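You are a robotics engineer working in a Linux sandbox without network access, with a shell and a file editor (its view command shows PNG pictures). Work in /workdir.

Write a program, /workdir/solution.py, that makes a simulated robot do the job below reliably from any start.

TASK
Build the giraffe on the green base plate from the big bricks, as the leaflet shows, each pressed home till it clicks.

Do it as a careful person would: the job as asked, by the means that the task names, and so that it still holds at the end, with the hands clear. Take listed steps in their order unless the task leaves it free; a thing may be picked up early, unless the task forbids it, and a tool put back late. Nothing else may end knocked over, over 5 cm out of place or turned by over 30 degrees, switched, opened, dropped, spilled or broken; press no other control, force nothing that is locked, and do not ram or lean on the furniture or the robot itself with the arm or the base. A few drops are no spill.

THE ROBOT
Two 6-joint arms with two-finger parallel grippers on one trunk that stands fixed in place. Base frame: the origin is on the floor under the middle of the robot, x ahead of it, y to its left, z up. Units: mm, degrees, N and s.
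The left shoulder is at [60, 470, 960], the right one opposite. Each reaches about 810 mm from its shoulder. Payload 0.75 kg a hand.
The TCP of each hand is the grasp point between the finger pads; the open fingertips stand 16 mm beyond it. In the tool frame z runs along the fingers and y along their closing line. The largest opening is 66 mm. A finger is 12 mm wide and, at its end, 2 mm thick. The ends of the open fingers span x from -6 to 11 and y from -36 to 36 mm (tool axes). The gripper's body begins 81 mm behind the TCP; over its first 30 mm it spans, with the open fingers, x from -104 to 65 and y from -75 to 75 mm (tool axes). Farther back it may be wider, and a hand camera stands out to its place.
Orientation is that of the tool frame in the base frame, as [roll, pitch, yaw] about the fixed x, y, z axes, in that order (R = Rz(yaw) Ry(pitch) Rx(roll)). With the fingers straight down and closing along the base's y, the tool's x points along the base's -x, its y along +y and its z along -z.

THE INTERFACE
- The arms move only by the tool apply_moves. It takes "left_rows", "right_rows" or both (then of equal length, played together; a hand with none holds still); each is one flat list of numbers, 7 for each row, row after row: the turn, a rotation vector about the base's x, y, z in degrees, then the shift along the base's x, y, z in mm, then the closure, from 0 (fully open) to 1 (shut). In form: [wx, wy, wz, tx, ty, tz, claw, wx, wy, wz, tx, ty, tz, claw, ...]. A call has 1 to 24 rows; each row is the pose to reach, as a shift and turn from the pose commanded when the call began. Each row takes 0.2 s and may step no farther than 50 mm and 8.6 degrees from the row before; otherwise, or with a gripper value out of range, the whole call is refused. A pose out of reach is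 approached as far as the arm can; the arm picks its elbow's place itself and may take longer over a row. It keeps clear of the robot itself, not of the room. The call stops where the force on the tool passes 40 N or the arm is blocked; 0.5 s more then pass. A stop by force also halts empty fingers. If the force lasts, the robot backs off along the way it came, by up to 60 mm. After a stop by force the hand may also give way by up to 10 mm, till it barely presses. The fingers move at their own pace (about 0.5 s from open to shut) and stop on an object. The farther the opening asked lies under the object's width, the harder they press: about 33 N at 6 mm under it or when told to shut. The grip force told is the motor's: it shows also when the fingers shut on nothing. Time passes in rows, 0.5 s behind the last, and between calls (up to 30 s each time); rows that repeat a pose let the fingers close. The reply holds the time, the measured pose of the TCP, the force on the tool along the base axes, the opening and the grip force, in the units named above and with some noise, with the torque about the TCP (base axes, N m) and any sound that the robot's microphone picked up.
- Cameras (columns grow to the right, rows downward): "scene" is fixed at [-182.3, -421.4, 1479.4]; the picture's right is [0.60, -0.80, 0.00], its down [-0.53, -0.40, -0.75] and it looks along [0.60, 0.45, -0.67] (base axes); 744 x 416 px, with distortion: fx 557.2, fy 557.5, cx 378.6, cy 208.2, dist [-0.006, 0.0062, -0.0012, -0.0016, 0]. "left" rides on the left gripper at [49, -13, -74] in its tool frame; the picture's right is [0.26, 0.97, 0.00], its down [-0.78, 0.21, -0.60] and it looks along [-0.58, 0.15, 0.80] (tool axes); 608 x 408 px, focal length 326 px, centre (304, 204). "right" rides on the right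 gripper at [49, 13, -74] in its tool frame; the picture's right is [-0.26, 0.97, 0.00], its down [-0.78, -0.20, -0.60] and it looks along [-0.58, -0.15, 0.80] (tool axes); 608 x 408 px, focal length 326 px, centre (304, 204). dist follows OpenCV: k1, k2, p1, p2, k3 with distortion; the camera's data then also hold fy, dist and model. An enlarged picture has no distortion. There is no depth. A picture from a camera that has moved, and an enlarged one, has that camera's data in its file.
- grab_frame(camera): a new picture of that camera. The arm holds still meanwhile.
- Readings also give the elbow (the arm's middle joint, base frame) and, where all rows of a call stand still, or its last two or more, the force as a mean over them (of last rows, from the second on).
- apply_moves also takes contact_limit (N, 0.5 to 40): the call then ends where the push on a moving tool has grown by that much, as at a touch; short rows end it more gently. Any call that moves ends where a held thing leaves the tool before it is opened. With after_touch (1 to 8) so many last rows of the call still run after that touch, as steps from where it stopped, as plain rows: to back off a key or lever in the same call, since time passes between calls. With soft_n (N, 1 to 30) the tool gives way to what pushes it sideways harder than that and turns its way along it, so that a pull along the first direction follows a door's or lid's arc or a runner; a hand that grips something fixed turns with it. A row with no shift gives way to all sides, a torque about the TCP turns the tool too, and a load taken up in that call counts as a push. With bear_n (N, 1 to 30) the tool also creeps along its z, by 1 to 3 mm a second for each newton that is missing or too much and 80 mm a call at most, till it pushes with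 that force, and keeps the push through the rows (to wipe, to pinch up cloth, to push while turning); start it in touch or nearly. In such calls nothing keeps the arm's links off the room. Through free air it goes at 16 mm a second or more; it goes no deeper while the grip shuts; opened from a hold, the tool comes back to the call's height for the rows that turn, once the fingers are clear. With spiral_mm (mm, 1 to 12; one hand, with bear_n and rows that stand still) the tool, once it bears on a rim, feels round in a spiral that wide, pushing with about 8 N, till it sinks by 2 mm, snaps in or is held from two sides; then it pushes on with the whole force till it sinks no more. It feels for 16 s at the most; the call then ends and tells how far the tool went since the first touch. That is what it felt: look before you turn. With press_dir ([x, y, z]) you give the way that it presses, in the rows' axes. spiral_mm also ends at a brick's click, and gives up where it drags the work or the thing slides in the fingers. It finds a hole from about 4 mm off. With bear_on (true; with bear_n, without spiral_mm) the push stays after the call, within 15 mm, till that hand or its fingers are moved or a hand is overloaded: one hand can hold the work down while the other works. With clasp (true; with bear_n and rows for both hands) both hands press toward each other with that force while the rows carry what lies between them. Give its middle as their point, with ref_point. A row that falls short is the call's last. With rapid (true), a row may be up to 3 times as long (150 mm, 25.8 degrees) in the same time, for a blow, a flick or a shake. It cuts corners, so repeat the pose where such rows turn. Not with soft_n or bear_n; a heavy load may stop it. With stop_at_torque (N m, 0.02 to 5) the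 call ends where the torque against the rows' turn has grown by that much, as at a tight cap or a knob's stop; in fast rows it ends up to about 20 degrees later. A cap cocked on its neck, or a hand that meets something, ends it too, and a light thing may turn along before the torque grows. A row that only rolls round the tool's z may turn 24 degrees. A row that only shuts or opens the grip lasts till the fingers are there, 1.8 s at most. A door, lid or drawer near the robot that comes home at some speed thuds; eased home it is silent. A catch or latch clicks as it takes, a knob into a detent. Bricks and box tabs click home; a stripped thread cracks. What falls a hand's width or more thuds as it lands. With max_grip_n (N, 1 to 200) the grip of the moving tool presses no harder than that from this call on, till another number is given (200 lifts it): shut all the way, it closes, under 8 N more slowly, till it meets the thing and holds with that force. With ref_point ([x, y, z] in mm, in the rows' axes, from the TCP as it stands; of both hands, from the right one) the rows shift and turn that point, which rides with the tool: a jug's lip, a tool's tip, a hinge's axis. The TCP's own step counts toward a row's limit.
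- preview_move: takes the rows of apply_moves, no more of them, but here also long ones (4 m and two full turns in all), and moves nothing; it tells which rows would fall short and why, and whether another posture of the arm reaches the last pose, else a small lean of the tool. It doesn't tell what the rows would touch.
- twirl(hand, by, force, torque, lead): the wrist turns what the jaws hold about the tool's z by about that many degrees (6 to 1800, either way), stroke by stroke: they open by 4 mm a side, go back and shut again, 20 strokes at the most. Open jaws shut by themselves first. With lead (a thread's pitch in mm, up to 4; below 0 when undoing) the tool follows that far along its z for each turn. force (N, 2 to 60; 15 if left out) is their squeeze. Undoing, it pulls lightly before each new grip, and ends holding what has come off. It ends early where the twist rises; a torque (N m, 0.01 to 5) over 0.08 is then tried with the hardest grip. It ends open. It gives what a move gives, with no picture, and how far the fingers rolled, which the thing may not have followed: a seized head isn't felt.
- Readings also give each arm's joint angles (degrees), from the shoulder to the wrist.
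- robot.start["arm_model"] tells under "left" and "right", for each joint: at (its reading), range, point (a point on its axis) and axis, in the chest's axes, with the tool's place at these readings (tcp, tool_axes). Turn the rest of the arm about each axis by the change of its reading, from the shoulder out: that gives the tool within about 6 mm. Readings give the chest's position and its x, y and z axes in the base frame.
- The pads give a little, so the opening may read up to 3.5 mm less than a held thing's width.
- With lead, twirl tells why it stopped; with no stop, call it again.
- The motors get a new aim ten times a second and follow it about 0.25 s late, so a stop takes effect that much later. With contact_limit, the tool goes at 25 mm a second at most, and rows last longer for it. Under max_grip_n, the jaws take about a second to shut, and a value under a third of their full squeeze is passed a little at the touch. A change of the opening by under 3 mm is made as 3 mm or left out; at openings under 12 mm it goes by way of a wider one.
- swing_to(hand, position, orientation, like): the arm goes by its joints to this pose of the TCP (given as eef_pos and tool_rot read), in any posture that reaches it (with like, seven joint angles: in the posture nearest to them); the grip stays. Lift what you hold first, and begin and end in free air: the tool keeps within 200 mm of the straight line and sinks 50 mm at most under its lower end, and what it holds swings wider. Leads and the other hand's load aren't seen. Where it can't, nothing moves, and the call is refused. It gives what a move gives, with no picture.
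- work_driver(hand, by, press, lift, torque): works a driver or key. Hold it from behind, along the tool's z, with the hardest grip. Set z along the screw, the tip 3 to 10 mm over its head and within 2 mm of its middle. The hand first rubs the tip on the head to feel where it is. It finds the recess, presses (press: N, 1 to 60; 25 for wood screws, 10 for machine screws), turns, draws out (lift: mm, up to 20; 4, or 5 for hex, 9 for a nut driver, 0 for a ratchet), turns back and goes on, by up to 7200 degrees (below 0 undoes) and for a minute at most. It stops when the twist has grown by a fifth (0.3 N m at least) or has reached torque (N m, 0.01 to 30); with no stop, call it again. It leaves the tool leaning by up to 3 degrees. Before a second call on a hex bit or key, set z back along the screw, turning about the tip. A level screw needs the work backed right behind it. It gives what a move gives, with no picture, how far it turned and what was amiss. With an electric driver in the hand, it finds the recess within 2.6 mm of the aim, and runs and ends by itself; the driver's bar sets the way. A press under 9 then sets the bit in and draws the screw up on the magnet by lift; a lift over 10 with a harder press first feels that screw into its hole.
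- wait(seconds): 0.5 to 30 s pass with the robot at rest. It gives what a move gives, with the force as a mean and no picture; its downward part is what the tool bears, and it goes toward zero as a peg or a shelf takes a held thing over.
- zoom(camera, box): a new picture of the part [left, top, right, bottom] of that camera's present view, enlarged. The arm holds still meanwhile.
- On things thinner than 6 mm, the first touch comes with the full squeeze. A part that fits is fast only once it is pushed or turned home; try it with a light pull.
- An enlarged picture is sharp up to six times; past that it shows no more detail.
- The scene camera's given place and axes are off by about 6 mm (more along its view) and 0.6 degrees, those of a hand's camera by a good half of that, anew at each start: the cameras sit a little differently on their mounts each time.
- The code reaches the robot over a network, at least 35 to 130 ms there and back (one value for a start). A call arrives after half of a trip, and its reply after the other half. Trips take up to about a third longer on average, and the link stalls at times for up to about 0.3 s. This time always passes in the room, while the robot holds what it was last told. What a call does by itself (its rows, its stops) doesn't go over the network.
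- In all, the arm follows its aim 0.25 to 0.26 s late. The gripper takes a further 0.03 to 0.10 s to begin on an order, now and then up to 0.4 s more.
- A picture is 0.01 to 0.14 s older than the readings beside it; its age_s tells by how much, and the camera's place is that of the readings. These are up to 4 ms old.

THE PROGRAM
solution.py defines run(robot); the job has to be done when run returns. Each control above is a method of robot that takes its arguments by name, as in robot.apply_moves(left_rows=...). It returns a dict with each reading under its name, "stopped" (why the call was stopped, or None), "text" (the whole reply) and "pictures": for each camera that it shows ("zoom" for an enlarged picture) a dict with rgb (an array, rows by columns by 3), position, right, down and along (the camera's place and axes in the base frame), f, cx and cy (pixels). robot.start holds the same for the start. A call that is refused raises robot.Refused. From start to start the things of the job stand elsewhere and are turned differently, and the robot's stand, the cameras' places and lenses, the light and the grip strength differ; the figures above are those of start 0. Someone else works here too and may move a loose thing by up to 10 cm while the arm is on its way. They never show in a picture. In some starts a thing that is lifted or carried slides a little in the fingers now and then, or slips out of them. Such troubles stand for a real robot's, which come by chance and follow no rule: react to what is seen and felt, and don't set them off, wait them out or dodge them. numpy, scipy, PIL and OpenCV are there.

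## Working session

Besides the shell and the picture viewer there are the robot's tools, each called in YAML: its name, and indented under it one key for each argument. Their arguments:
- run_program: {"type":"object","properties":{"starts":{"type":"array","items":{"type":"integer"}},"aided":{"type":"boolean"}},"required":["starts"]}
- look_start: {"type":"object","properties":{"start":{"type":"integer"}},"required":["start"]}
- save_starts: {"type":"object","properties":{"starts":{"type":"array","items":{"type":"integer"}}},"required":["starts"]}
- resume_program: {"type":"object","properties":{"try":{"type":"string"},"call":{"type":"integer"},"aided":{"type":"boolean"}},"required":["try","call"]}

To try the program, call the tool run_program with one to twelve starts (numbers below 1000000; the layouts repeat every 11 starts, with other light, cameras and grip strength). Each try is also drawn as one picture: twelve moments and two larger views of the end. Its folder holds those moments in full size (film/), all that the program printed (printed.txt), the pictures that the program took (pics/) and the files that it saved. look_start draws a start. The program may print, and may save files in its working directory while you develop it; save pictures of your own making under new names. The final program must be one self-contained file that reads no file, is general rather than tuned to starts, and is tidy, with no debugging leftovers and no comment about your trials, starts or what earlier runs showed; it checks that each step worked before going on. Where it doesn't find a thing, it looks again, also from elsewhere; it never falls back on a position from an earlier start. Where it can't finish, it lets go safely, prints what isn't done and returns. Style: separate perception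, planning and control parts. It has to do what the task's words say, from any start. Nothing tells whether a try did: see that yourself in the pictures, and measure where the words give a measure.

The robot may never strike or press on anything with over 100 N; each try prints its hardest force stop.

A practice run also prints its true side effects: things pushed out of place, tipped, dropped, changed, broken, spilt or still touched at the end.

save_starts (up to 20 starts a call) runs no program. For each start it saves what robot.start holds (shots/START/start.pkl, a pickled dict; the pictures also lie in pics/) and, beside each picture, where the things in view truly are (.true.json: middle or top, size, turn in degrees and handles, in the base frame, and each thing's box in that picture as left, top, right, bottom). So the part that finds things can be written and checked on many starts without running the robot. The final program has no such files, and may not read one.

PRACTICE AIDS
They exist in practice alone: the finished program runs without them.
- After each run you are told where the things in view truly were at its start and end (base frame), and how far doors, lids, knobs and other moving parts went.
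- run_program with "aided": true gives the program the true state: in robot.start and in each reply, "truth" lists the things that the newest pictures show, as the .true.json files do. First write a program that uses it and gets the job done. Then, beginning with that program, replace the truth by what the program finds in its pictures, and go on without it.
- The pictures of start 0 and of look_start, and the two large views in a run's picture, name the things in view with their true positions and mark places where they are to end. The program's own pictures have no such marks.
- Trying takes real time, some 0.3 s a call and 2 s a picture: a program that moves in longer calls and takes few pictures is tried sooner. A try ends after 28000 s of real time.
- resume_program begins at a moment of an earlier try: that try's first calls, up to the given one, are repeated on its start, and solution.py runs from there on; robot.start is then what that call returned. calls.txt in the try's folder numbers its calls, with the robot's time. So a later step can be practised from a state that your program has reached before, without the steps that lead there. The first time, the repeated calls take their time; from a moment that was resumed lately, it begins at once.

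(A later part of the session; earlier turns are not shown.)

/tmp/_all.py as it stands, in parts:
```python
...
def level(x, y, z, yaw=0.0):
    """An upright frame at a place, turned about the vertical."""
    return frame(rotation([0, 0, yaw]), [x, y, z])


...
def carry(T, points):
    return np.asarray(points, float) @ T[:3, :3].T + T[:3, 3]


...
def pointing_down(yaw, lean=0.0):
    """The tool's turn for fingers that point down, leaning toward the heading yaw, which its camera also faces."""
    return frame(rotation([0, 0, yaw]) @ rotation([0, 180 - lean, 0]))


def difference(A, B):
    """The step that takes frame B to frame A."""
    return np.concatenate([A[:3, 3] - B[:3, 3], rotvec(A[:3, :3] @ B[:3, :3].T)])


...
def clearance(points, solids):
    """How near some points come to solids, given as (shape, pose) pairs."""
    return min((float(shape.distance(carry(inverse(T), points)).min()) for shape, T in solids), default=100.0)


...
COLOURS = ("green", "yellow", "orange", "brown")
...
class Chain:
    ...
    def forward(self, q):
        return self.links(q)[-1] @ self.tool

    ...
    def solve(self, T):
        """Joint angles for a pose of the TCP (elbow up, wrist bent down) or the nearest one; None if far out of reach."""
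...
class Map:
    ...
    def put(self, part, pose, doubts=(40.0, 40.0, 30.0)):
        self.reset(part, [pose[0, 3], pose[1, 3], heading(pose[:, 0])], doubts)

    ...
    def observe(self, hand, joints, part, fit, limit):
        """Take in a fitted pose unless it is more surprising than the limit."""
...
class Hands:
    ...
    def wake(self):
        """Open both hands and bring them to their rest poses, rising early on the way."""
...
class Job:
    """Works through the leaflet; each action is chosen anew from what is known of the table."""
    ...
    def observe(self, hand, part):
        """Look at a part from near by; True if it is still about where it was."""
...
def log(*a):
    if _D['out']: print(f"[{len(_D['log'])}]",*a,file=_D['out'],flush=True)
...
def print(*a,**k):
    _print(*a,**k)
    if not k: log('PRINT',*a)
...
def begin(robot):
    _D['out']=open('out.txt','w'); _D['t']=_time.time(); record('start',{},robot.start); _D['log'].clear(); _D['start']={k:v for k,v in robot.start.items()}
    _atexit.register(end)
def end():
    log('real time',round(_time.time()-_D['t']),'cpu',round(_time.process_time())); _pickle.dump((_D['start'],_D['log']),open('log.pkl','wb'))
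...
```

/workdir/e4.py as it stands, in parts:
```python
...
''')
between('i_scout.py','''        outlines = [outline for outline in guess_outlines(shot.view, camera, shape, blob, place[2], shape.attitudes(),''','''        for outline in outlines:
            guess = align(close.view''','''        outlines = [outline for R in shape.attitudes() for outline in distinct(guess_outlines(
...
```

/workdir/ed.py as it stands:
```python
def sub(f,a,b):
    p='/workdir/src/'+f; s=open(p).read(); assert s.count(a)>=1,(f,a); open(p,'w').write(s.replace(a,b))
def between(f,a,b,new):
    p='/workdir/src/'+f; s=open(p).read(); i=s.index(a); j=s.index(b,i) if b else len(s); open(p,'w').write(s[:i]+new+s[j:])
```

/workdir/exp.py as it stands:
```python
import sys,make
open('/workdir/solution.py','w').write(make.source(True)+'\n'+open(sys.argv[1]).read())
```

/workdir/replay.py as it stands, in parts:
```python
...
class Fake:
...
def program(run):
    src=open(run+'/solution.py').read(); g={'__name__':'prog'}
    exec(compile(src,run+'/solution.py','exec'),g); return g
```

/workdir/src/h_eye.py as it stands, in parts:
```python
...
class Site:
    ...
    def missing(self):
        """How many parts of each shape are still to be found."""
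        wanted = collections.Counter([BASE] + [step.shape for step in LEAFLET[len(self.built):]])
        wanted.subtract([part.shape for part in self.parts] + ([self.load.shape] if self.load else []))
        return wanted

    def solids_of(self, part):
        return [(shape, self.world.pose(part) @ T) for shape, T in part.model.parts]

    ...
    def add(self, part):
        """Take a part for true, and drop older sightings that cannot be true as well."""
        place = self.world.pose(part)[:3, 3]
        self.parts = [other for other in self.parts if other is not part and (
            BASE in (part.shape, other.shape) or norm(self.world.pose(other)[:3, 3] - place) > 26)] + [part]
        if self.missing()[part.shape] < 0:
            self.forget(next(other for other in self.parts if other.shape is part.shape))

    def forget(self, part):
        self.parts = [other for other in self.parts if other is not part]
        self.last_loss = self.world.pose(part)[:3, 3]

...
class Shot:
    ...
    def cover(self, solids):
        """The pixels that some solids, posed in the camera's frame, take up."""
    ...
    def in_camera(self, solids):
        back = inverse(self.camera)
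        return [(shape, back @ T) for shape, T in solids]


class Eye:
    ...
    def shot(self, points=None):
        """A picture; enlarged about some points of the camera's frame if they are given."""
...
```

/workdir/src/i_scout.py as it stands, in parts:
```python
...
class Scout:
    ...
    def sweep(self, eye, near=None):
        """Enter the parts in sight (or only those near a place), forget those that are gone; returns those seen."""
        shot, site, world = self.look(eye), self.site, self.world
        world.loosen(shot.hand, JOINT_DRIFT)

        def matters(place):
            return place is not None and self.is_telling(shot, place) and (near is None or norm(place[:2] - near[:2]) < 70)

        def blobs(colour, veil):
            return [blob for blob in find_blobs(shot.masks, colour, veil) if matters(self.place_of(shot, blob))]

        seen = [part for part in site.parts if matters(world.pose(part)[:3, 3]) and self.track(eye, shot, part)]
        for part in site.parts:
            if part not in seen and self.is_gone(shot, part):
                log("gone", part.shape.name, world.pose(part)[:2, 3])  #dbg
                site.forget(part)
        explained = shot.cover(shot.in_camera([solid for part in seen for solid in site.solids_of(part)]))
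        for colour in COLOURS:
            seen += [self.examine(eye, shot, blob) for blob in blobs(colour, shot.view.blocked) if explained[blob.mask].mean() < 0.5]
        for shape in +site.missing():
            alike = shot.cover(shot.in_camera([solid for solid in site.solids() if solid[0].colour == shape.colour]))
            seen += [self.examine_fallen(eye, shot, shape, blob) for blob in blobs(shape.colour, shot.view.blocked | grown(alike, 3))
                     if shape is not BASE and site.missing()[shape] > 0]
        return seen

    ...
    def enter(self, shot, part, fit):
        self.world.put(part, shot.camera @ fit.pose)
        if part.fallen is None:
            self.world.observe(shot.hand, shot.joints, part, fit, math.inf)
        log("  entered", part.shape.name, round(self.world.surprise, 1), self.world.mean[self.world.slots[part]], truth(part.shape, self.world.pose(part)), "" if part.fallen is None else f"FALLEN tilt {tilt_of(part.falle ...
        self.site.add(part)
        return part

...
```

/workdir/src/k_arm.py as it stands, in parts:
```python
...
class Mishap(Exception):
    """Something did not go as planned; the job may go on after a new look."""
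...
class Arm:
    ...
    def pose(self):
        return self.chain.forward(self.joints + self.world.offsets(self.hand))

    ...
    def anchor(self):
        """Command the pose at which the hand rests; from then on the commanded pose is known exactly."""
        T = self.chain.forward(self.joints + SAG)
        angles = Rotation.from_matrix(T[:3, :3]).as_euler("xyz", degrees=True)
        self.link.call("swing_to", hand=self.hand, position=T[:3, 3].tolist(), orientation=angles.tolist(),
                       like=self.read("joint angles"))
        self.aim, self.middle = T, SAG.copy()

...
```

```bash
cd /workdir && cat src/k_arm.py; cat > /tmp/p.py <<'E'
import pickle,numpy as np,sys
np.set_printoptions(linewidth=200,suppress=True,precision=2)
S,L=pickle.load(open(sys.argv[1]+'/log.pkl','rb'))
h=sys.argv[4]
for i in range(int(sys.argv[2]),int(sys.argv[3])):
    n,kw,r=L[i]
    rows=np.array(kw.get(h+'_rows',[0]*7)).reshape(-1,7)
    print(i+1,n,len(rows),rows[-1],'|',r.get('t'),r.get(h+'_eef_pos'),r.get(h+'_tool_rot'),r.get(h+'_ft_force'),r.get(h+'_finger_gap'))
E
python /tmp/p.py runs/026_start33 196 210 left
```

```text
# ---------------------------------------------------------------- control: one arm

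DEAD_BAND = np.array([0.24, 0.72, 0.22, 0.14, 0.17, 0.2])
SAG = np.array([0.0, -1.1, -0.5, 0.0, 0.0, 0.0])
FINE_STEP = np.array([0.035, 0.04, 0.05, 0.04, 0.04, 0.15])
STIFFNESS = np.array([2.0, 4.5, 4.0, 1.0, 2.4, 0.5])


class Mishap(Exception):
    """Something did not go as planned; the job may go on after a new look."""


class Link:
    """The line to the robot; keeps the newest readings and counts the clicks heard."""

    def __init__(self, robot):
        self.robot, self.readings, self.clicks = robot, robot.start, 0

    def call(self, name, **arguments):
        try:
            reply = getattr(self.robot, name)(**arguments)
        except self.robot.Refused as refusal:
            raise Mishap(f"{name} was refused: {refusal}") from refusal
        record(name, arguments, reply)  #dbg
        if "left_eef_pos" in reply:
            self.readings = reply
        self.clicks += any(line.startswith("heard") and "click" in line for line in reply["text"].splitlines())
        return reply


class Arm:
    """Moves one arm to true poses, allowing for its reading errors and each joint's dead band."""

    def __init__(self, link, hand, world):
        self.link, self.hand, self.world, self.chain = link, hand, world, world.chains[hand]
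        self.aim, self.claw, self.middle = self.read_pose, 0.0, SAG.copy()

    def read(self, name):
        return self.link.readings[f"{self.hand}_{name}"]

    @property
    def gap(self):
        return self.read("finger_gap")

    @property
    def read_pose(self):
        return tool_pose(self.link.readings, self.hand)

    @property
    def joints(self):
        """The joints' readings, sharpened by the reading of the tool's pose."""
        told = np.array(self.read("joint angles"), float)[self.chain.used]
        J = self.chain.jacobian(told)
        return told + np.linalg.solve(J.T @ J + np.eye(6), J.T @ difference(self.read_pose, self.chain.forward(told)))

    @property
    def pose(self):
        return self.chain.forward(self.joints + self.world.offsets(self.hand))

    @property
    def aimed_joints(self):
        return self.chain.refine(self.joints, self.aim, 4, 1e-3)

    def joints_for(self, T):
        q = self.chain.solve(T)
        if q is None:
            raise Mishap("a pose is out of reach")
        return self.chain.refine(q, self.chain.within_reach(T), 1, 1e-3) - self.world.offsets(self.hand)

    def play(self, aims):
        """Send joint aims as rows, with rows between where a step would be too long."""
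        poses, last, before = [], self.aim, self.aimed_joints
        for q in aims:
            length = np.abs(self.chain.jacobian((q + before) / 2) @ (q - before))
            count = int(max(norm(length[:3]) / 40, norm(length[3:]) / 7)) + 1
            while True:
                rows = [self.chain.forward(before + (q - before) * (i + 1) / count) for i in range(count)]
                steps = [difference(B, A) for A, B in zip([last] + rows, rows)]
                if all(norm(step[:3]) < 48 and norm(step[3:]) < 8.3 for step in steps):
                    break
                count += 1
            poses, last, before = poses + rows, rows[-1], q
        while poses:
            count = 1 + max(i for i, T in enumerate(poses[:24]) if i == 0 or norm(difference(T, self.aim)[3:]) < 170)
            steps = [difference(T, self.aim) for T in poses[:count]]
            rows = [float(value) for step in steps for value in (*step[3:], *step[:3], self.claw)]
            reply = self.link.call("apply_moves", **{self.hand + "_rows": rows})
            self.aim, poses = poses[count - 1], poses[count:]
            if reply["stopped"] or "out of reach" in reply["text"]:
                self.aim = self.read_pose
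                raise Mishap(f"the {self.hand} arm stopped: {reply['stopped'] or 'out of reach'}")

    def anchor(self):
        """Command the pose at which the hand rests; from then on the commanded pose is known exactly."""
        T = self.chain.forward(self.joints + SAG)
        angles = Rotation.from_matrix(T[:3, :3]).as_euler("xyz", degrees=True)
        self.link.call("swing_to", hand=self.hand, position=T[:3, 3].tolist(), orientation=angles.tolist(),
                       like=self.read("joint angles"))
        self.aim, self.middle = T, SAG.copy()

    def learn(self, before, pushed):
        """Note where each joint's dead band lies, from how a move ended."""
        now = self.joints
        lag, moved = self.aimed_joints - now, now - before
        surplus = (lag - self.middle) * pushed - DEAD_BAND
        surplus = np.where(moved * pushed < FINE_STEP, np.maximum(surplus, 0), surplus)
        share = 0.5 if np.abs(moved).max() < 8 else 0.8
        self.middle += pushed * surplus * [share, share, share, 0.25, 0.2, 0.25]

    def follow(self, goals, free=True):
        """Lead the joints through these angles, each aimed ahead by its dead band; free if nothing is touched."""
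        start = rest = self.joints
        aim, pushed, aims = self.aimed_joints, np.zeros(6), []
        for goal in goals:
            moving = np.abs(goal - rest) > FINE_STEP
            pushed = np.where(moving, np.sign(goal - rest), pushed)
            aim = np.where(moving, goal + self.middle + pushed * DEAD_BAND, aim)
            rest = np.where(moving, goal, rest)
            aims.append(aim)
        self.play(aims + [aim] * 2)
        if free:
            self.learn(np.where((rest - start) * pushed > 0, start, self.joints - pushed), pushed)

    def go(self, *poses, pace=40.0, free=True):
        """Move the TCP along straight lines through true poses, slowing down at the end."""
        way, last = [], self.pose
        for T in poses:
            step = difference(T, last)
            count = int(max(norm(step[:3]) / pace, norm(step[3:]) / 7)) + 1
            way += [nudge(last, step * (i + 1) / count) for i in range(count)]
            last = T
        if norm(step[:3]) / count > 12:
            way.insert(-1, nudge(last, -0.3 * step / count))
        self.follow([self.joints_for(T) for T in way], free)

    def point_jacobian(self, point):
        """Shift of a point of the tool and turn of the tool for one degree of each joint."""
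        J = self.chain.jacobian(self.joints + self.world.offsets(self.hand))
        return np.vstack([J[:3] + np.radians(np.cross(J[3:].T, self.pose[:3, :3] @ point)).T, J[3:]])

    def trim(self, point, shift, turn, free=True):
        """Shift a point of the tool sideways and turn the tool about the vertical, by the wrist alone."""
        change = np.linalg.solve(self.point_jacobian(point)[[0, 1, 5], 3:], [*shift[:2], turn])
        self.follow([self.joints + np.append(np.zeros(3), change)], free)

    def push_aims(self, point, force):
        """How far the joints' aims must lead for a point of the tool to push down with a force."""
        return -force * np.degrees(self.point_jacobian(point)[2]) / 1000 / STIFFNESS

    def ease(self):
        """Aim so that the hand rests where it is without pushing."""
        self.play([self.joints + self.middle] * 2)

    def grip(self, gap):
        self.claw = 1 - min(gap, OPENING) / OPENING
        self.play([self.aimed_joints])

197 apply_moves 2 [ 0.5   0.22  0.   -0.66  1.49 -4.86  1.  ] | 235.9 [257.9, 7.3, 783.7] [-178.1, 1.3, 83.2] [2.0, -2.6, 4.5] 30.3
198 grab_frame 1 [0 0 0 0 0 0 0] | None None None None None
199 apply_moves 2 [ 0.94  0.44  0.01 -1.84  3.99 -7.57  1.  ] | 237.6 [257.8, 7.5, 783.3] [-178.1, 1.3, 83.1] [0.6, -1.9, 7.6] 30.3
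200 grab_frame 1 [0 0 0 0 0 0 0] | None None None None None
201 apply_moves 2 [ 0.79  0.37  0.01 -1.57  3.4  -6.23  1.  ] | 239.4 [257.8, 8.2, 780.6] [-178.1, 1.1, 83.1] [2.1, -3.2, 11.4] 30.3
202 apply_moves 2 [ 0.78  0.36  0.01 -1.59  3.44 -6.13  1.  ] | 240.4 [257.9, 8.2, 780.5] [-178.1, 1.2, 83.1] [1.3, -2.7, 17.3] 30.3
203 apply_moves 2 [ 0.78  0.36  0.01 -1.63  3.53 -6.08  1.  ] | 241.4 [257.9, 8.2, 780.4] [-178.0, 1.2, 83.2] [1.1, -1.1, 20.0] 30.3
204 apply_moves 2 [ 0.78  0.36  0.01 -1.64  3.6  -6.01  1.  ] | 242.4 [258.0, 8.3, 780.3] [-178.0, 1.2, 83.2] [0.6, -0.5, 23.9] 30.3
205 apply_moves 2 [ 0.62  0.29  0.01 -1.34  2.92 -4.76  1.  ] | 243.3 [258.0, 8.3, 780.2] [-178.0, 1.2, 83.2] [3.0, -2.8, 25.0] 30.3
206 apply_moves 2 [-1.55 -0.61 -0.08  1.37 -6.51 13.24  1.  ] | 244.3 [257.9, 8.3, 780.2] [-178.0, 1.2, 83.2] [2.0, -4.5, 16.9] 30.3
207 apply_moves 1 [-0.   -0.    0.   -0.    0.   -0.    0.31] | 245.3 [252.6, 19.8, 763.0] [-176.7, -1.4, 83.0] [-0.5, -1.5, 1.9] 45.6
208 apply_moves 7 [ 1.84  0.93 -0.66 -7.4   7.59 34.7   0.31] | 247.3 [242.4, 34.4, 783.1] [-174.3, -4.9, 82.4] [0.8, -1.8, -3.4] 45.6
209 apply_moves 7 [ -4.87  -1.52   0.98  14.15 -11.51  32.45   0.31] | 249.4 [251.7, 22.4, 813.8] [-176.1, -0.7, 83.0] [-0.7, 1.1, -2.6] 45.6
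210 grab_frame 1 [0 0 0 0 0 0 0] | None None None None None
```

```bash
cd /workdir && python /tmp/p.py runs/026_start33 178 199 left; awk -F'[][]' '$2>=179 && $2<=199' runs/026_start33/out.txt | cut -c1-150
```

```text
179 grab_frame 1 [0 0 0 0 0 0 0] | None None None None None
180 apply_moves 4 [  1.23   1.01  -0.18  -6.02   0.49 -37.9    0.31] | 209.9 [295.8, 114.9, 782.4] [179.1, -2.2, -118.6] [0.3, -1.1, 0.4] 45.6
181 apply_moves 5 [  0.29  -0.23  -0.56   0.41   0.56 -26.51   0.31] | 211.6 [295.5, 116.6, 755.2] [179.3, -2.0, -119.1] [0.3, -0.7, 2.0] 45.6
182 apply_moves 1 [-0.  0. -0. -0.  0. -0.  1.] | 213.1 [295.0, 117.5, 754.6] [179.0, -1.9, -119.1] [-0.4, 0.9, 3.5] 30.3
183 apply_moves 6 [-1.44 -0.7  -0.26  1.81 -4.13 56.84  1.  ] | 214.9 [292.2, 119.8, 798.0] [178.4, -1.8, -119.3] [0.2, 0.6, -2.1] 30.3
184 zoom 1 [0 0 0 0 0 0 0] | None None None None None
185 apply_moves 24 [  -4.09   -5.67 -150.45  -37.06 -105.16   -1.35    1.  ] | 220.6 [259.5, 12.9, 805.4] [-176.8, 0.6, 90.5] [-2.4, 5.8, 1.2] 30.3
186 apply_moves 5 [-0.25 -0.14 -6.84 -2.6  -4.31 -0.18  1.  ] | 222.2 [256.8, 8.1, 804.3] [-176.7, 0.8, 83.6] [-2.6, 5.0, 0.6] 30.3
187 grab_frame 1 [0 0 0 0 0 0 0] | None None None None None
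188 apply_moves 7 [ -0.47  -0.66  -0.26   0.65   2.03 -19.46   1.  ] | 225.0 [258.2, 5.2, 790.1] [-178.0, 1.7, 83.0] [1.1, -1.6, 1.8] 30.3
189 apply_moves 3 [ 0.77 -0.14  0.52  0.54  2.61 -0.1   1.  ] | 226.2 [258.0, 8.4, 788.2] [-178.0, 0.9, 83.6] [0.3, -0.8, 2.1] 30.3
190 apply_moves 3 [-0.52 -0.25 -0.29  0.84 -1.77  0.03  1.  ] | 227.5 [258.5, 6.7, 787.6] [-178.2, 1.5, 83.4] [1.8, -2.5, 0.9] 30.3
191 apply_moves 3 [ 0.22  0.1   0.   -0.28  0.63 -2.1   1.  ] | 228.7 [257.9, 8.3, 785.8] [-178.0, 1.1, 83.3] [-1.2, 2.2, 0.6] 30.3
192 apply_moves 3 [-0.14 -0.06  0.01  0.23 -0.48  0.01  1.  ] | 229.9 [257.8, 8.3, 785.7] [-178.0, 1.1, 83.3] [-0.8, 2.2, 0.7] 30.3
193 apply_moves 3 [ 0.01 -0.08 -0.04  0.26  0.05 -0.01  1.  ] | 231.2 [257.8, 8.3, 785.6] [-178.0, 1.0, 83.3] [-0.9, 3.0, 1.0] 30.3
194 apply_moves 3 [-0.   -0.02 -0.01  0.08  0.   -0.    1.  ] | 232.4 [257.6, 8.4, 785.4] [-177.9, 1.0, 83.2] [-1.5, 2.3, 1.7] 30.3
195 apply_moves 3 [-0.01 -0.    0.    0.01 -0.03  0.    1.  ] | 233.6 [257.6, 8.4, 785.3] [-177.9, 1.0, 83.2] [-1.4, 2.2, 0.5] 30.3
196 apply_moves 3 [-0. -0. -0.  0. -0.  0.  1.] | 234.8 [257.6, 8.3, 785.2] [-177.9, 1.0, 83.2] [-2.5, 2.8, 0.2] 30.3
197 apply_moves 2 [ 0.5   0.22  0.   -0.66  1.49 -4.86  1.  ] | 235.9 [257.9, 7.3, 783.7] [-178.1, 1.3, 83.2] [2.0, -2.6, 4.5] 30.3
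198 grab_frame 1 [0 0 0 0 0 0 0] | None None None None None
199 apply_moves 2 [ 0.94  0.44  0.01 -1.84  3.99 -7.57  1.  ] | 237.6 [257.8, 7.5, 783.3] [-178.1, 1.3, 83.1] [0.6, -1.9, 7.6] 30.3
[179]   offset? 4 [0.74 0.81 0.83] 0.0
[179]   tracked yellow 2x2 brick True 0.85 0.3 [293.98 111.28  57.83] err [0.98 0.28] -0.2
[181]   grasp miss [ 0.97  0.62  0.14 -0.3  -0.28 -0.31]
[182]   gap 30.3 33.7
[184]   in hand 0.82 [ 4.42 -0.04 23.71] moved [-0.67 -0.06  0.18 -0.1  -0.11 -0.1 ]
[184] SEAT yellow 2x2 brick left 270.0
[184]   route left 0.0
[187]   in hand 0.73 [ 4.62 -0.18 23.53] moved [ 0.2  -0.13 -0.18  0.29  0.39 -0.07]
[187]   offset? 21 [0.49 0.55 0.66] 0.0
[187]   base 0.71 s 0.4 [291.02   5.15  -9.2 ]
[187]   off [-0.21 -1.65 23.33 -0.81  0.81  0.55]
[188]    at [-0.08 -2.92  4.71 -0.25 -0.41 -0.19] landing [-0.8  -1.23]
[189]    at [-0.17  0.57  2.92  0.52 -0.52  0.39] landing [-0.62  1.64]
[190]    at [ 0.3  -1.38  2.28 -0.03 -0.64  0.2 ] landing [-0.06 -0.55]
[191]    at [-0.31  0.41  0.5   0.41 -0.48  0.1 ] landing [-0.39  0.6 ]
[192]    at [-0.41  0.42  0.39  0.42 -0.47  0.1 ] landing [-0.47  0.56]
[193]    at [-0.41  0.44  0.3   0.45 -0.48  0.09] landing [-0.45  0.55]
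[194]    at [-0.62  0.56  0.09  0.47 -0.43 -0.  ] landing [-0.63  0.59]
[195]    at [-0.62  0.56 -0.01  0.48 -0.43 -0.  ] landing [-0.62  0.56]
[196]    at [-0.62  0.46 -0.12  0.48 -0.43 -0.  ] landing [-0.62  0.46]
[197]    landed [-0.34 -0.69 -1.63  0.16 -0.55 -0.02] [2.0, -2.6, 4.5]
[198]   in hand 0.69 [ 4.51 -0.22 22.94] moved [-0.11 -0.05 -0.59 -0.02 -0.77  0.11]
[198]   offset? 19 [0.41 0.59 0.62] 0.0
[198]   base 0.68 s 0.2 [290.83   4.48  -9.18]
[198]   off [ 0.04 -0.14  3.64  0.5  -0.52 -0.18]
[199]    push 6 [259.     9.74 757.26] [0.6, -1.9, 7.6] 2
```

```bash
cd /workdir && cat replay.py; cat src/f_kin.py; python - <<'E'
import pickle,numpy as np
np.set_printoptions(linewidth=200,suppress=True,precision=2)
S,L=pickle.load(open('runs/026_start33/log.pkl','rb'))
for i in range(203,209):
    n,kw,r=L[i]; print(i+1,np.array(kw['left_rows']).reshape(-1,7),r['left_joint angles'],r['stopped'])
print(L[205][2]['text'])
E
```

```text
# replays a recorded try through the program that made it
import pickle,glob,json,os,sys,numpy as np
from PIL import Image
class Done(BaseException): pass
def picture(path):
    d=json.load(open(path+'.json')); d=d.get('camera',d) if 'f' not in d else d
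    d=dict(d); d['rgb']=np.array(Image.open(path+'.png').convert('RGB')); return d
class Fake:
    class Refused(Exception): pass
    def __init__(s,run,stop=10**9):
        s.run=run; s.start,s.log=pickle.load(open(run+'/log.pkl','rb')); s.n=0; s.stop=stop
        s.pics=sorted(glob.glob(run+'/pics/*.png'),key=lambda f:int(os.path.basename(f).split('_')[0]))
        s.bynum=dict(zip([i+1 for i,e in enumerate(s.log) if e[0] in('grab_frame','zoom')],[f[:-4] for f in s.pics[3:]]))
    def __getattr__(s,name):
        def call(**kw):
            if s.n>=min(len(s.log),s.stop): raise Done
            nm,k,r=s.log[s.n]; s.n+=1
            assert nm==name,(s.n,nm,name)
            r=dict(r)
            if name in('grab_frame','zoom'):
                r['pictures']={('zoom' if name=='zoom' else kw['camera']):picture(s.bynum[s.n])}
            return r
        return call
def program(run):
    src=open(run+'/solution.py').read(); g={'__name__':'prog'}
    exec(compile(src,run+'/solution.py','exec'),g); return g
# ---------------------------------------------------------------- planning: the arms' kinematics

class Chain:
    """Kinematics of one arm's six joints, from the model that the robot gives."""

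    def __init__(self, start, hand):
        model = start["arm_model"][hand]
        chest = frame(np.array(start["chest axes"], float).T, start["chest position"])
        self.used = [i for i, axis in enumerate(model["axis"]) if norm(axis) > 0.5]
        self.rest = np.array(model["at"], float)[self.used]
        self.limits = np.array(model["range"], float)[self.used]
        self.points = carry(chest, np.array(model["point"])[self.used])
        axes = np.array(model["axis"], float)[self.used] @ chest[:3, :3].T
        self.axes = axes / np.linalg.norm(axes, axis=1, keepdims=True)
        u, _, vt = np.linalg.svd(np.array(model["tool_axes"], float).T)
        self.tool = chest @ frame(u @ vt, model["tcp"])
        self.shoulder, elbow, wrist = self.points[1], self.points[2], self.points[4]
        self.upper, self.fore = norm(elbow - self.shoulder), norm(wrist - elbow)
        self.hand = norm(self.tool[:3, 3] - wrist)
        self.rest_bearing = heading(wrist - self.shoulder)
        self.rest_slopes = self._slopes(wrist)

    def _slopes(self, wrist):
        """Angles of upper arm and forearm from the vertical, elbow up."""
        line = wrist - self.shoulder
        span, slope = norm(line), math.degrees(math.atan2(norm(line[:2]), line[2]))
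        lift = arc((self.upper ** 2 + span ** 2 - self.fore ** 2) / (2 * self.upper * span))
        drop = arc((self.fore ** 2 + span ** 2 - self.upper ** 2) / (2 * self.fore * span))
        return np.array([slope - lift, slope + drop])

    def within_reach(self, T):
        """A pose of the TCP, drawn toward the shoulder as far as it takes to leave the elbow a little bent."""
        line = T[:3, 3] - self.hand * T[:3, 2] - self.shoulder
        return shifted(T, -line / norm(line) * excess(norm(line), self.upper + self.fore - 1.5))

    def links(self, q):
        """The motion of each link from the model's posture."""
        turns = Rotation.from_rotvec(self.axes * (q - self.rest)[:, None], degrees=True).as_matrix()
        T, out = np.eye(4), []
        for R, point in zip(turns, self.points):
            T = T @ frame(R, point - R @ point)
            out.append(T)
        return out

    def forward(self, q):
        return self.links(q)[-1] @ self.tool

    def jacobian(self, q):
        """Shift (mm) and turn (degrees) of the TCP for one degree of each joint."""
        links = self.links(q)
        tcp = (links[-1] @ self.tool)[:3, 3]
        axes = np.array([T[:3, :3] @ axis for T, axis in zip(links, self.axes)])
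        points = np.array([carry(T, point) for T, point in zip(links, self.points)])
        return np.vstack([np.radians(np.cross(axes, tcp - points)).T, axes.T])

    def refine(self, q, T, rounds=3, damping=1e-6):
        for _ in range(rounds):
            J = self.jacobian(q)
            q = q + np.linalg.solve(J.T @ J + damping * np.eye(6), J.T @ difference(T, self.forward(q)))
        return q

    def solve(self, T):
        """Joint angles for a pose of the TCP (elbow up, wrist bent down) or the nearest one; None if far out of reach."""
        place = self.within_reach(T)[:3, 3]
        if norm(place - T[:3, 3]) > 35:
            return None
        wrist = place - self.hand * T[:3, 2]
        q = self.rest.copy()
        q[0] += self.axes[0, 2] * wrap(heading(wrist - self.shoulder) - self.rest_bearing)
        upper, fore = self._slopes(wrist) - self.rest_slopes
        q[1:3] += upper, fore - upper
        R = self.links(q)[2][:3, :3]
        roll, bend = R @ self.axes[3], R @ self.axes[4]
        rest_z, z = R @ self.tool[:3, 2], T[:3, 2]
        outward = roll * np.sign(self.axes[3] @ (self.points[4] - self.points[2]))
        normal = np.cross(outward, z)
        q[3] += math.degrees(math.atan2(np.cross(bend, normal) @ roll, bend @ normal))
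        q[4] += arc(outward @ z) - arc(outward @ rest_z)
        x = self.forward(q)[:3, 0]
        spin = math.degrees(math.atan2(np.cross(x, T[:3, 0]) @ z, x @ T[:3, 0]))
        q[5] = wrap(q[5] + spin * np.sign(self.axes[5] @ self.tool[:3, 2]))
        return q


def tool_pose(readings, hand):
    turn = Rotation.from_euler("xyz", readings[hand + "_tool_rot"], degrees=True)
    return frame(turn.as_matrix(), readings[hand + "_eef_pos"])

204 [[ 0.78  0.36  0.01 -1.64  3.6  -6.01  1.  ]
 [ 0.78  0.36  0.01 -1.64  3.6  -6.01  1.  ]] [65.9, 43.0, 0.0, 79.0, 2.7, 58.1, -32.4] None
205 [[ 0.62  0.29  0.01 -1.34  2.92 -4.76  1.  ]
 [ 0.62  0.29  0.01 -1.34  2.92 -4.76  1.  ]] [65.9, 43.0, 0.0, 79.0, 2.7, 58.1, -32.4] None
206 [[-1.55 -0.61 -0.08  1.37 -6.51 13.24  1.  ]
 [-1.55 -0.61 -0.08  1.37 -6.51 13.24  1.  ]] [65.9, 43.0, 0.0, 79.0, 2.7, 58.1, -32.4] None
207 [[-0.   -0.    0.   -0.    0.   -0.    0.31]] [66.0, 44.4, 0.0, 80.1, 2.5, 58.4, -32.4] None
208 [[ 1.86  0.88 -0.08 -3.89  8.3   1.67  0.31]
 [ 1.85  0.91 -0.13 -3.98  8.26 10.69  0.31]
 [ 1.84  0.93 -0.56 -7.09  6.96 19.7   0.31]
 [ 1.83  0.94 -0.6  -7.3   7.25 27.2   0.31]
 [ 1.84  0.93 -0.66 -7.4   7.59 34.7   0.31]
 [ 1.84  0.93 -0.66 -7.4   7.59 34.7   0.31]
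 [ 1.84  0.93 -0.66 -7.4   7.59 34.7   0.31]] [66.3, 41.9, 0.0, 80.9, 2.5, 64.4, -32.3] None
209 [[ -0.    -0.     0.    -0.     0.    -0.     0.31]
 [ -0.    -0.     0.    -0.     0.    -0.     0.31]
 [ -4.87  -1.52   0.98  14.15 -11.51  32.45   0.31]
 [ -4.87  -1.52   0.98  14.15 -11.51  32.45   0.31]
 [ -4.87  -1.52   0.98  14.15 -11.51  32.45   0.31]
 [ -4.87  -1.52   0.98  14.15 -11.51  32.45   0.31]
 [ -4.87  -1.52   0.98  14.15 -11.51  32.45   0.31]] [65.6, 38.5, 0.0, 80.4, 3.3, 63.9, -33.0] None
t: 244.3
left_eef_pos: [257.9, 8.3, 780.2]
left_tool_rot: [-178.0, 1.2, 83.2]
left_ft_force: [2.0, -4.5, 16.9]
left_torque: [0.08, -0.01, 0.08]
left_finger_gap: 30.3
left_grasp_force: 33.1
left_joint angles: [65.9, 43.0, 0.0, 79.0, 2.7, 58.1, -32.4]
left_elbow: [161.0, 243.9, 1138.8]
right_eef_pos: [321.2, -395.6, 1054.3]
right_tool_rot: [177.5, -0.2, 175.7]
right_ft_force: [1.5, -0.1, -0.2]
right_torque: [-0.03, -0.01, 0.01]
right_finger_gap: 45.6
right_grasp_force: 0.0
right_joint angles: [14.1, -17.0, 0.0, 109.0, 2.5, 87.4, 18.2]
right_elbow: [29.9, -477.0, 1264.0]
left joints allow a turn about the tool's z of: [140.0, -200.0]
chest position: [-0.2, -0.2, 960.0]
chest axes: [[1.0, 0.0, 0.0001], [0.0, 1.0, 0.0001], [-0.0001, -0.0001, 1.0]]
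```

```bash
cd /workdir && cat > /tmp/r.py <<'E'
import sys,os; sys.path.insert(0,'/workdir'); os.makedirs('/tmp/rp',exist_ok=True); os.chdir('/tmp/rp')
from replay import *
run='/workdir/runs/026_start33'
g=program(run); R=Fake(run,210)
np.set_printoptions(linewidth=200,suppress=True,precision=2)
old=g['Arm'].play
def play(self,aims):
    old(self,aims)
    if R.n>178: print(R.n,self.hand,'middle',self.middle,'lag',self.aimed_joints-self.joints,flush=True)
g['Arm'].play=play
try: g['run'](R)
except Done: pass
E
timeout 560 python /tmp/r.py 2>&1 | tail -40
```

```text
Step 2: the base plate is not where it was.
180 left middle [-0.15 -1.31 -0.18  0.06  0.04  0.08] lag [ 0.24 -0.49  0.2   0.14 -0.07  0.11]
181 left middle [-0.07 -1.26 -0.1   0.05  0.05  0.08] lag [ 0.29 -0.34 -0.28  0.    0.46  0.24]
182 left middle [-0.01 -1.16 -0.3   0.07  0.17  0.17] lag [ 0.32 -0.44 -0.25 -0.02  0.19  0.22]
183 left middle [-0.01 -1.16 -0.3   0.07  0.17  0.17] lag [ 0.3  -1.89 -0.88 -0.01  0.13  0.18]
186 left middle [-0.01 -1.17 -0.48  0.07  0.12  0.17] lag [ 0.39 -0.64 -0.89 -0.08 -0.03 -0.12]
188 left middle [ 0.12 -1.32 -0.64 -0.    0.06  0.15] lag [ 0.15 -0.52  0.02  0.18 -0.24 -0.21]
189 left middle [ 0.12 -1.28 -0.42  0.08  0.03  0.11] lag [ 0.12 -0.6  -0.23  0.11  0.03 -0.23]
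190 left middle [ 0.12 -1.28 -0.42  0.12 -0.   -0.02] lag [ 0.13 -0.63 -0.31  0.    0.13 -0.3 ]
191 left middle [ 0.12 -1.28 -0.42  0.12  0.06 -0.04] lag [ 0.14 -0.57 -0.36  0.02 -0.1  -0.2 ]
192 left middle [ 0.12 -1.28 -0.42  0.12  0.06 -0.04] lag [ 0.13 -0.59 -0.35  0.02 -0.27 -0.2 ]
193 left middle [ 0.12 -1.28 -0.42  0.12  0.03 -0.04] lag [ 0.12 -0.61 -0.33 -0.05 -0.3  -0.21]
194 left middle [ 0.12 -1.28 -0.42  0.12 -0.   -0.04] lag [ 0.12 -0.62 -0.35 -0.11 -0.32 -0.1 ]
195 left middle [ 0.12 -1.28 -0.42  0.12 -0.   -0.04] lag [ 0.12 -0.64 -0.35 -0.11 -0.33 -0.1 ]
196 left middle [ 0.12 -1.28 -0.42  0.12 -0.   -0.04] lag [ 0.11 -0.66 -0.31 -0.11 -0.33 -0.11]
197 left middle [ 0.12 -1.28 -0.42  0.12 -0.   -0.04] lag [ 0.09 -0.25 -0.39 -0.11  0.21 -0.11]
199 left middle [ 0.12 -1.28 -0.42  0.12 -0.   -0.04] lag [ 0.09  0.41 -0.07 -0.09  0.27 -0.  ]
201 left middle [ 0.12 -1.28 -0.42  0.12 -0.   -0.04] lag [ 0.11  0.71  0.15 -0.03  0.48 -0.01]
202 left middle [ 0.12 -1.28 -0.42  0.12 -0.   -0.04] lag [ 0.12  1.26  0.45 -0.02  0.5   0.01]
203 left middle [ 0.12 -1.28 -0.42  0.12 -0.   -0.04] lag [ 0.15  1.79  0.78 -0.1   0.49  0.  ]
204 left middle [ 0.12 -1.28 -0.42  0.12 -0.   -0.04] lag [ 0.17  2.33  1.1  -0.09  0.47  0.01]
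206 left middle [ 0.12 -1.28 -0.42  0.12 -0.   -0.04] lag [ 0.11 -1.28 -0.43  0.11 -0.01 -0.05]
207 left middle [ 0.12 -1.28 -0.42  0.12 -0.   -0.04] lag [ 0.02 -2.74 -1.5   0.34 -0.31 -0.06]
208 left middle [ 0.12 -1.28 -0.42  0.12 -0.   -0.04] lag [ 0.06 -4.01 -2.55  0.25 -0.15 -0.14]
209 left middle [-0.03 -2.29 -1.37  0.11 -0.07 -0.04] lag [-0.39 -3.51 -3.35  0.19 -0.43  0.01]
Step 3: the base plate is not where it was.
```

```bash
cd /workdir && python - <<'E'
import pickle,glob,collections,re
S,L=pickle.load(open('runs/026_start33/log.pkl','rb'))
print(L[204][2]['text'])
C=collections.Counter()
for f in sorted(glob.glob('runs/0[12][0-9]_*/log.pkl')):
    try: S,L=pickle.load(open(f,'rb'))
    except Exception as e: continue
    for i,(n,kw,r) in enumerate(L):
        if 'out of reach' in r['text'] or r.get('stopped'):
            ls=[l for l in r['text'].split('\n') if 'reach' in l or 'stop' in l]
            h='left' if 'left_rows' in kw else 'right'
            print(f,i+1,r.get('stopped'),r.get(h+'_ft_force'),[l[:200] for l in ls])
E
```

```text
t: 243.3
left_eef_pos: [258.0, 8.3, 780.2]
left_tool_rot: [-178.0, 1.2, 83.2]
left_ft_force: [3.0, -2.8, 25.0]
left_torque: [0.25, 0.11, -0.04]
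left_finger_gap: 30.3
left_grasp_force: 33.0
left_joint angles: [65.9, 43.0, 0.0, 79.0, 2.7, 58.1, -32.4]
left_elbow: [161.0, 243.9, 1138.8]
left hand out of reach, approached as far as the arm can: row 1 (row 1: the arm would meet the robot's body; short by 4.0 mm and 0.0 degrees)
right_eef_pos: [321.2, -395.6, 1054.3]
right_tool_rot: [177.5, -0.2, 175.7]
right_ft_force: [0.9, 0.9, 1.3]
right_torque: [-0.02, 0.01, -0.03]
right_finger_gap: 45.6
right_grasp_force: 0.1
right_joint angles: [14.1, -17.0, 0.0, 109.0, 2.5, 87.4, 18.3]
right_elbow: [29.9, -477.0, 1264.0]
left joints allow a turn about the tool's z of: [0.0, -200.0]
chest position: [-0.2, -0.2, 960.0]
chest axes: [[1.0, 0.0, 0.0002], [0.0, 1.0, 0.0001], [-0.0002, -0.0001, 1.0]]
runs/017_start4/log.pkl 197 stopped in row 3 (left hand): the force on the tool passed its limit at 40 N (the readings are from after the stop); the commanded pose is now the measured one [-0.8, -0.2, 1.4] ['stops so far: 1, the hardest at 40 N', 'stopped in row 3 (left hand): the force on the tool passed its limit at 40 N (the readings are from after the stop); the commanded pose is now the measured one']
runs/020_start27/log.pkl 236 stopped in row 7 (right hand): the held thing left the tool; the commanded pose is now the measured one [-2.4, -2.0, 0.3] ['stopped in row 7 (right hand): the held thing left the tool; the commanded pose is now the measured one']
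runs/022_start22/log.pkl 197 None [3.2, -2.3, -3.7] ["left hand out of reach, approached as far as the arm can: row 20 (row 20: the arm would meet the robot's body; short by 3.0 mm and 10.0 degrees)"]
runs/022_start23/log.pkl 149 None [1.8, -3.5, -3.0] ['left hand out of reach, approached as far as the arm can: row 7 (row 7: joint 4, 6 at its end (1 is at the shoulder); short by 14.0 mm and 5.0 degrees)']
runs/022_start28/log.pkl 82 None [1.4, -3.3, -2.8] ['left hand out of reach, approached as far as the arm can: row 17 (row 17: joint 4, 6 at its end (1 is at the shoulder); short by 6.0 mm and 2.0 degrees)']
runs/026_start33/log.pkl 205 None [3.0, -2.8, 25.0] ["left hand out of reach, approached as far as the arm can: row 1 (row 1: the arm would meet the robot's body; short by 4.0 mm and 0.0 degrees)"]
```

```bash
cd /workdir && python - <<'E'
from ed import *
sub('k_arm.py','''                self.aim = self.read_pose
                raise Mishap(f"the''','''                self.aim = self.read_pose
                if not reply["stopped"]:
                    self.anchor()
                raise Mishap(f"the''')
sub('i_scout.py','''        explained = shot.cover(shot.in_camera([solid for part in seen for solid in site.solids_of(part)]))
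        for colour in COLOURS:
''','''        for colour in COLOURS:
            explained = shot.cover(shot.in_camera([solid for part in seen if part for solid in site.solids_of(part)]))
''')
sub('i_scout.py','''        self.world.put(part, shot.camera @ fit.pose)
        if part.fallen is None:
            self.world.observe(shot.hand, shot.joints, part, fit, math.inf)
''','''        """Put a part in the map; if it was known to stand about there, the sighting also tells of the arm's errors."""
        if part not in self.site.parts or not self.world.observe(shot.hand, shot.joints, part, fit, 2.5):
            self.world.put(part, shot.camera @ fit.pose)
            if part.fallen is None:
                self.world.observe(shot.hand, shot.joints, part, fit, math.inf)
''')
sub('h_eye.py','''        if self.missing()[part.shape] < 0:
''','''        self.parts = [other for other in self.parts if not self.is_built_in(other)]
        if self.missing()[part.shape] < 0:
''')
sub('h_eye.py','''    def forget(self, part):
''','''    def is_built_in(self, part):
        """Whether what was taken for a brick on the table is one of those on the base plate."""
        return part is not self.base and part.fallen is None and self.base in self.parts and clearance(
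            carry(self.world.pose(part), [part.shape.middle]), self.solids_of(self.base)[1:]) < 0

    def forget(self, part):
''')
E
cat > x_body.py <<'E'
def run(robot):
    begin(robot)
    job=Job(robot); H=job.hands
    H.world.mean[0]=730.
    H.wake()
    for hand,sg in (('left',1),('right',-1)):
        arm=H.arms[hand]
        for y in (-60,10,80,150,220):
            for yaw in (0,45,90,135,180,-45,-90,-135):
                if hand=='right' and (y!=10): continue
                for z in (740,790):
                    res=''
                    for x in (300,280,260,240,220,200):
                        T=level(x,sg*y,z)@pointing_down(sg*yaw)
                        q=arm.chain.solve(T)
                        if q is None: res+='-'; continue
                        vias=[arm.chain.forward(arm.joints+(q-arm.joints)*s) for s in (0.33,0.66,1.0)]
                        rows=[float(v) for V in vias for st in [difference(V,arm.aim)] for v in (*st[3:],*st[:3],0)]
                        try: t=robot.preview_move(**{hand+'_rows':rows})['text']
                        except robot.Refused as e: t='refused '+str(e)
                        c='B' if 'body' in t else 'J' if 'at its end' in t else 'R' if 'refused' in t else '.'
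                        res+=c
                        if y==10 and yaw==90 and x in(300,220): log(t)
                        if c=='B': break
                    log(hand,'y',y,'yaw',yaw,'z',z,res,q.round() if q is not None else None)
    end()
E
python exp.py x_body.py
```

```text
(no output)
```

run_program:
  starts: [33]
  aided: true

```text
start 33: the program ran to its end; ended at 61 s after 469 calls; force stops 0; side effects: none; picture: runs/027_start33/film.png
truly, at the start (base frame, mm): green base plate middle [291.0, 4.0, 735.0], turned 171.0 degrees; brown two-by-two brick middle [409.0, 267.0, 742.0], turned -54.0 degrees; brown two-by-two brick middle [429.0, -48.0, 742.0], turned -115.0 degrees; yellow two-by-two brick middle [512.0, -45.0, 742.0], turned 98.0 degrees; yellow two-by-two brick middle [293.0, 111.0, 742.0], turned -122.0 degrees; yellow two-by-six brick middle [506.0, 256.0, 742.0], turned 76.0 degrees; orange two-by-two sloped brick middle [286.0, -103.0, 742.0], turned -68.0 degrees; orange two-by-two brick middle [411.0, 152.0, 742.0], turned -65.0 degrees; yellow two-by-two brick middle [491.0, -198.0, 742.0], turned 54.0 degrees; orange two-by-two brick middle [312.0, -170.0, 742.0], turned 69.0 degrees; yellow two-by-three brick middle [419.0, 31.0, 742.0], turned -167.0 degrees; brown two-by-two building plate middle [253.0, 265.0, 735.0], turned 81.0 degrees; electric cross screwdriver middle [368.0, 389.0, 889.0], turned 0.0 degrees; way bar (green end pushed in: it drives in; red: o middle [368.0, 384.0, 838.0], slid to 5.0 (shut -5.0, open 5.0); cross screwdriver middle [451.0, 390.0, 831.0], turned 0.0 degrees; electric cross screwdriver shaft middle [368.0, 390.0, 785.0], turned to -0.0 degrees (shut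 0.0, open 360.0)
truly, at the end (base frame, mm): green base plate middle [291.0, 4.0, 735.0], turned 171.0 degrees; brown two-by-two brick middle [409.0, 267.0, 742.0], turned -54.0 degrees; brown two-by-two brick middle [429.0, -48.0, 742.0], turned -115.0 degrees; yellow two-by-two brick middle [512.0, -45.0, 742.0], turned 98.0 degrees; yellow two-by-two brick middle [293.0, 111.0, 742.0], turned -122.0 degrees; yellow two-by-six brick middle [506.0, 256.0, 742.0], turned 76.0 degrees; orange two-by-two sloped brick middle [286.0, -103.0, 742.0], turned -68.0 degrees; orange two-by-two brick middle [411.0, 152.0, 742.0], turned -65.0 degrees; yellow two-by-two brick middle [491.0, -198.0, 742.0], turned 54.0 degrees; orange two-by-two brick middle [312.0, -170.0, 742.0], turned 69.0 degrees; yellow two-by-three brick middle [419.0, 31.0, 742.0], turned -167.0 degrees; brown two-by-two building plate middle [253.0, 265.0, 735.0], turned 81.0 degrees; electric cross screwdriver middle [368.0, 389.0, 889.0], turned 0.0 degrees; way bar (green end pushed in: it drives in; red: o middle [368.0, 384.0, 838.0], slid to 5.0 (shut -5.0, open 5.0); cross screwdriver middle [451.0, 390.0, 831.0], turned 0.0 degrees; electric cross screwdriver shaft middle [368.0, 390.0, 785.0], turned to -0.0 degrees (shut 0.0, open 360.0)
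truly, parts that move: way bar (green end pushed in: it drives in; red: o slides from -5 (shut) to 5 (open) mm: 5 at the start, 5 to 5 on the way, 5 at the end; electric cross screwdriver shaft turns from 0 (shut) to 360 (open) degrees: -0 at the start, -0 to -0 on the way, -0 at the end
```

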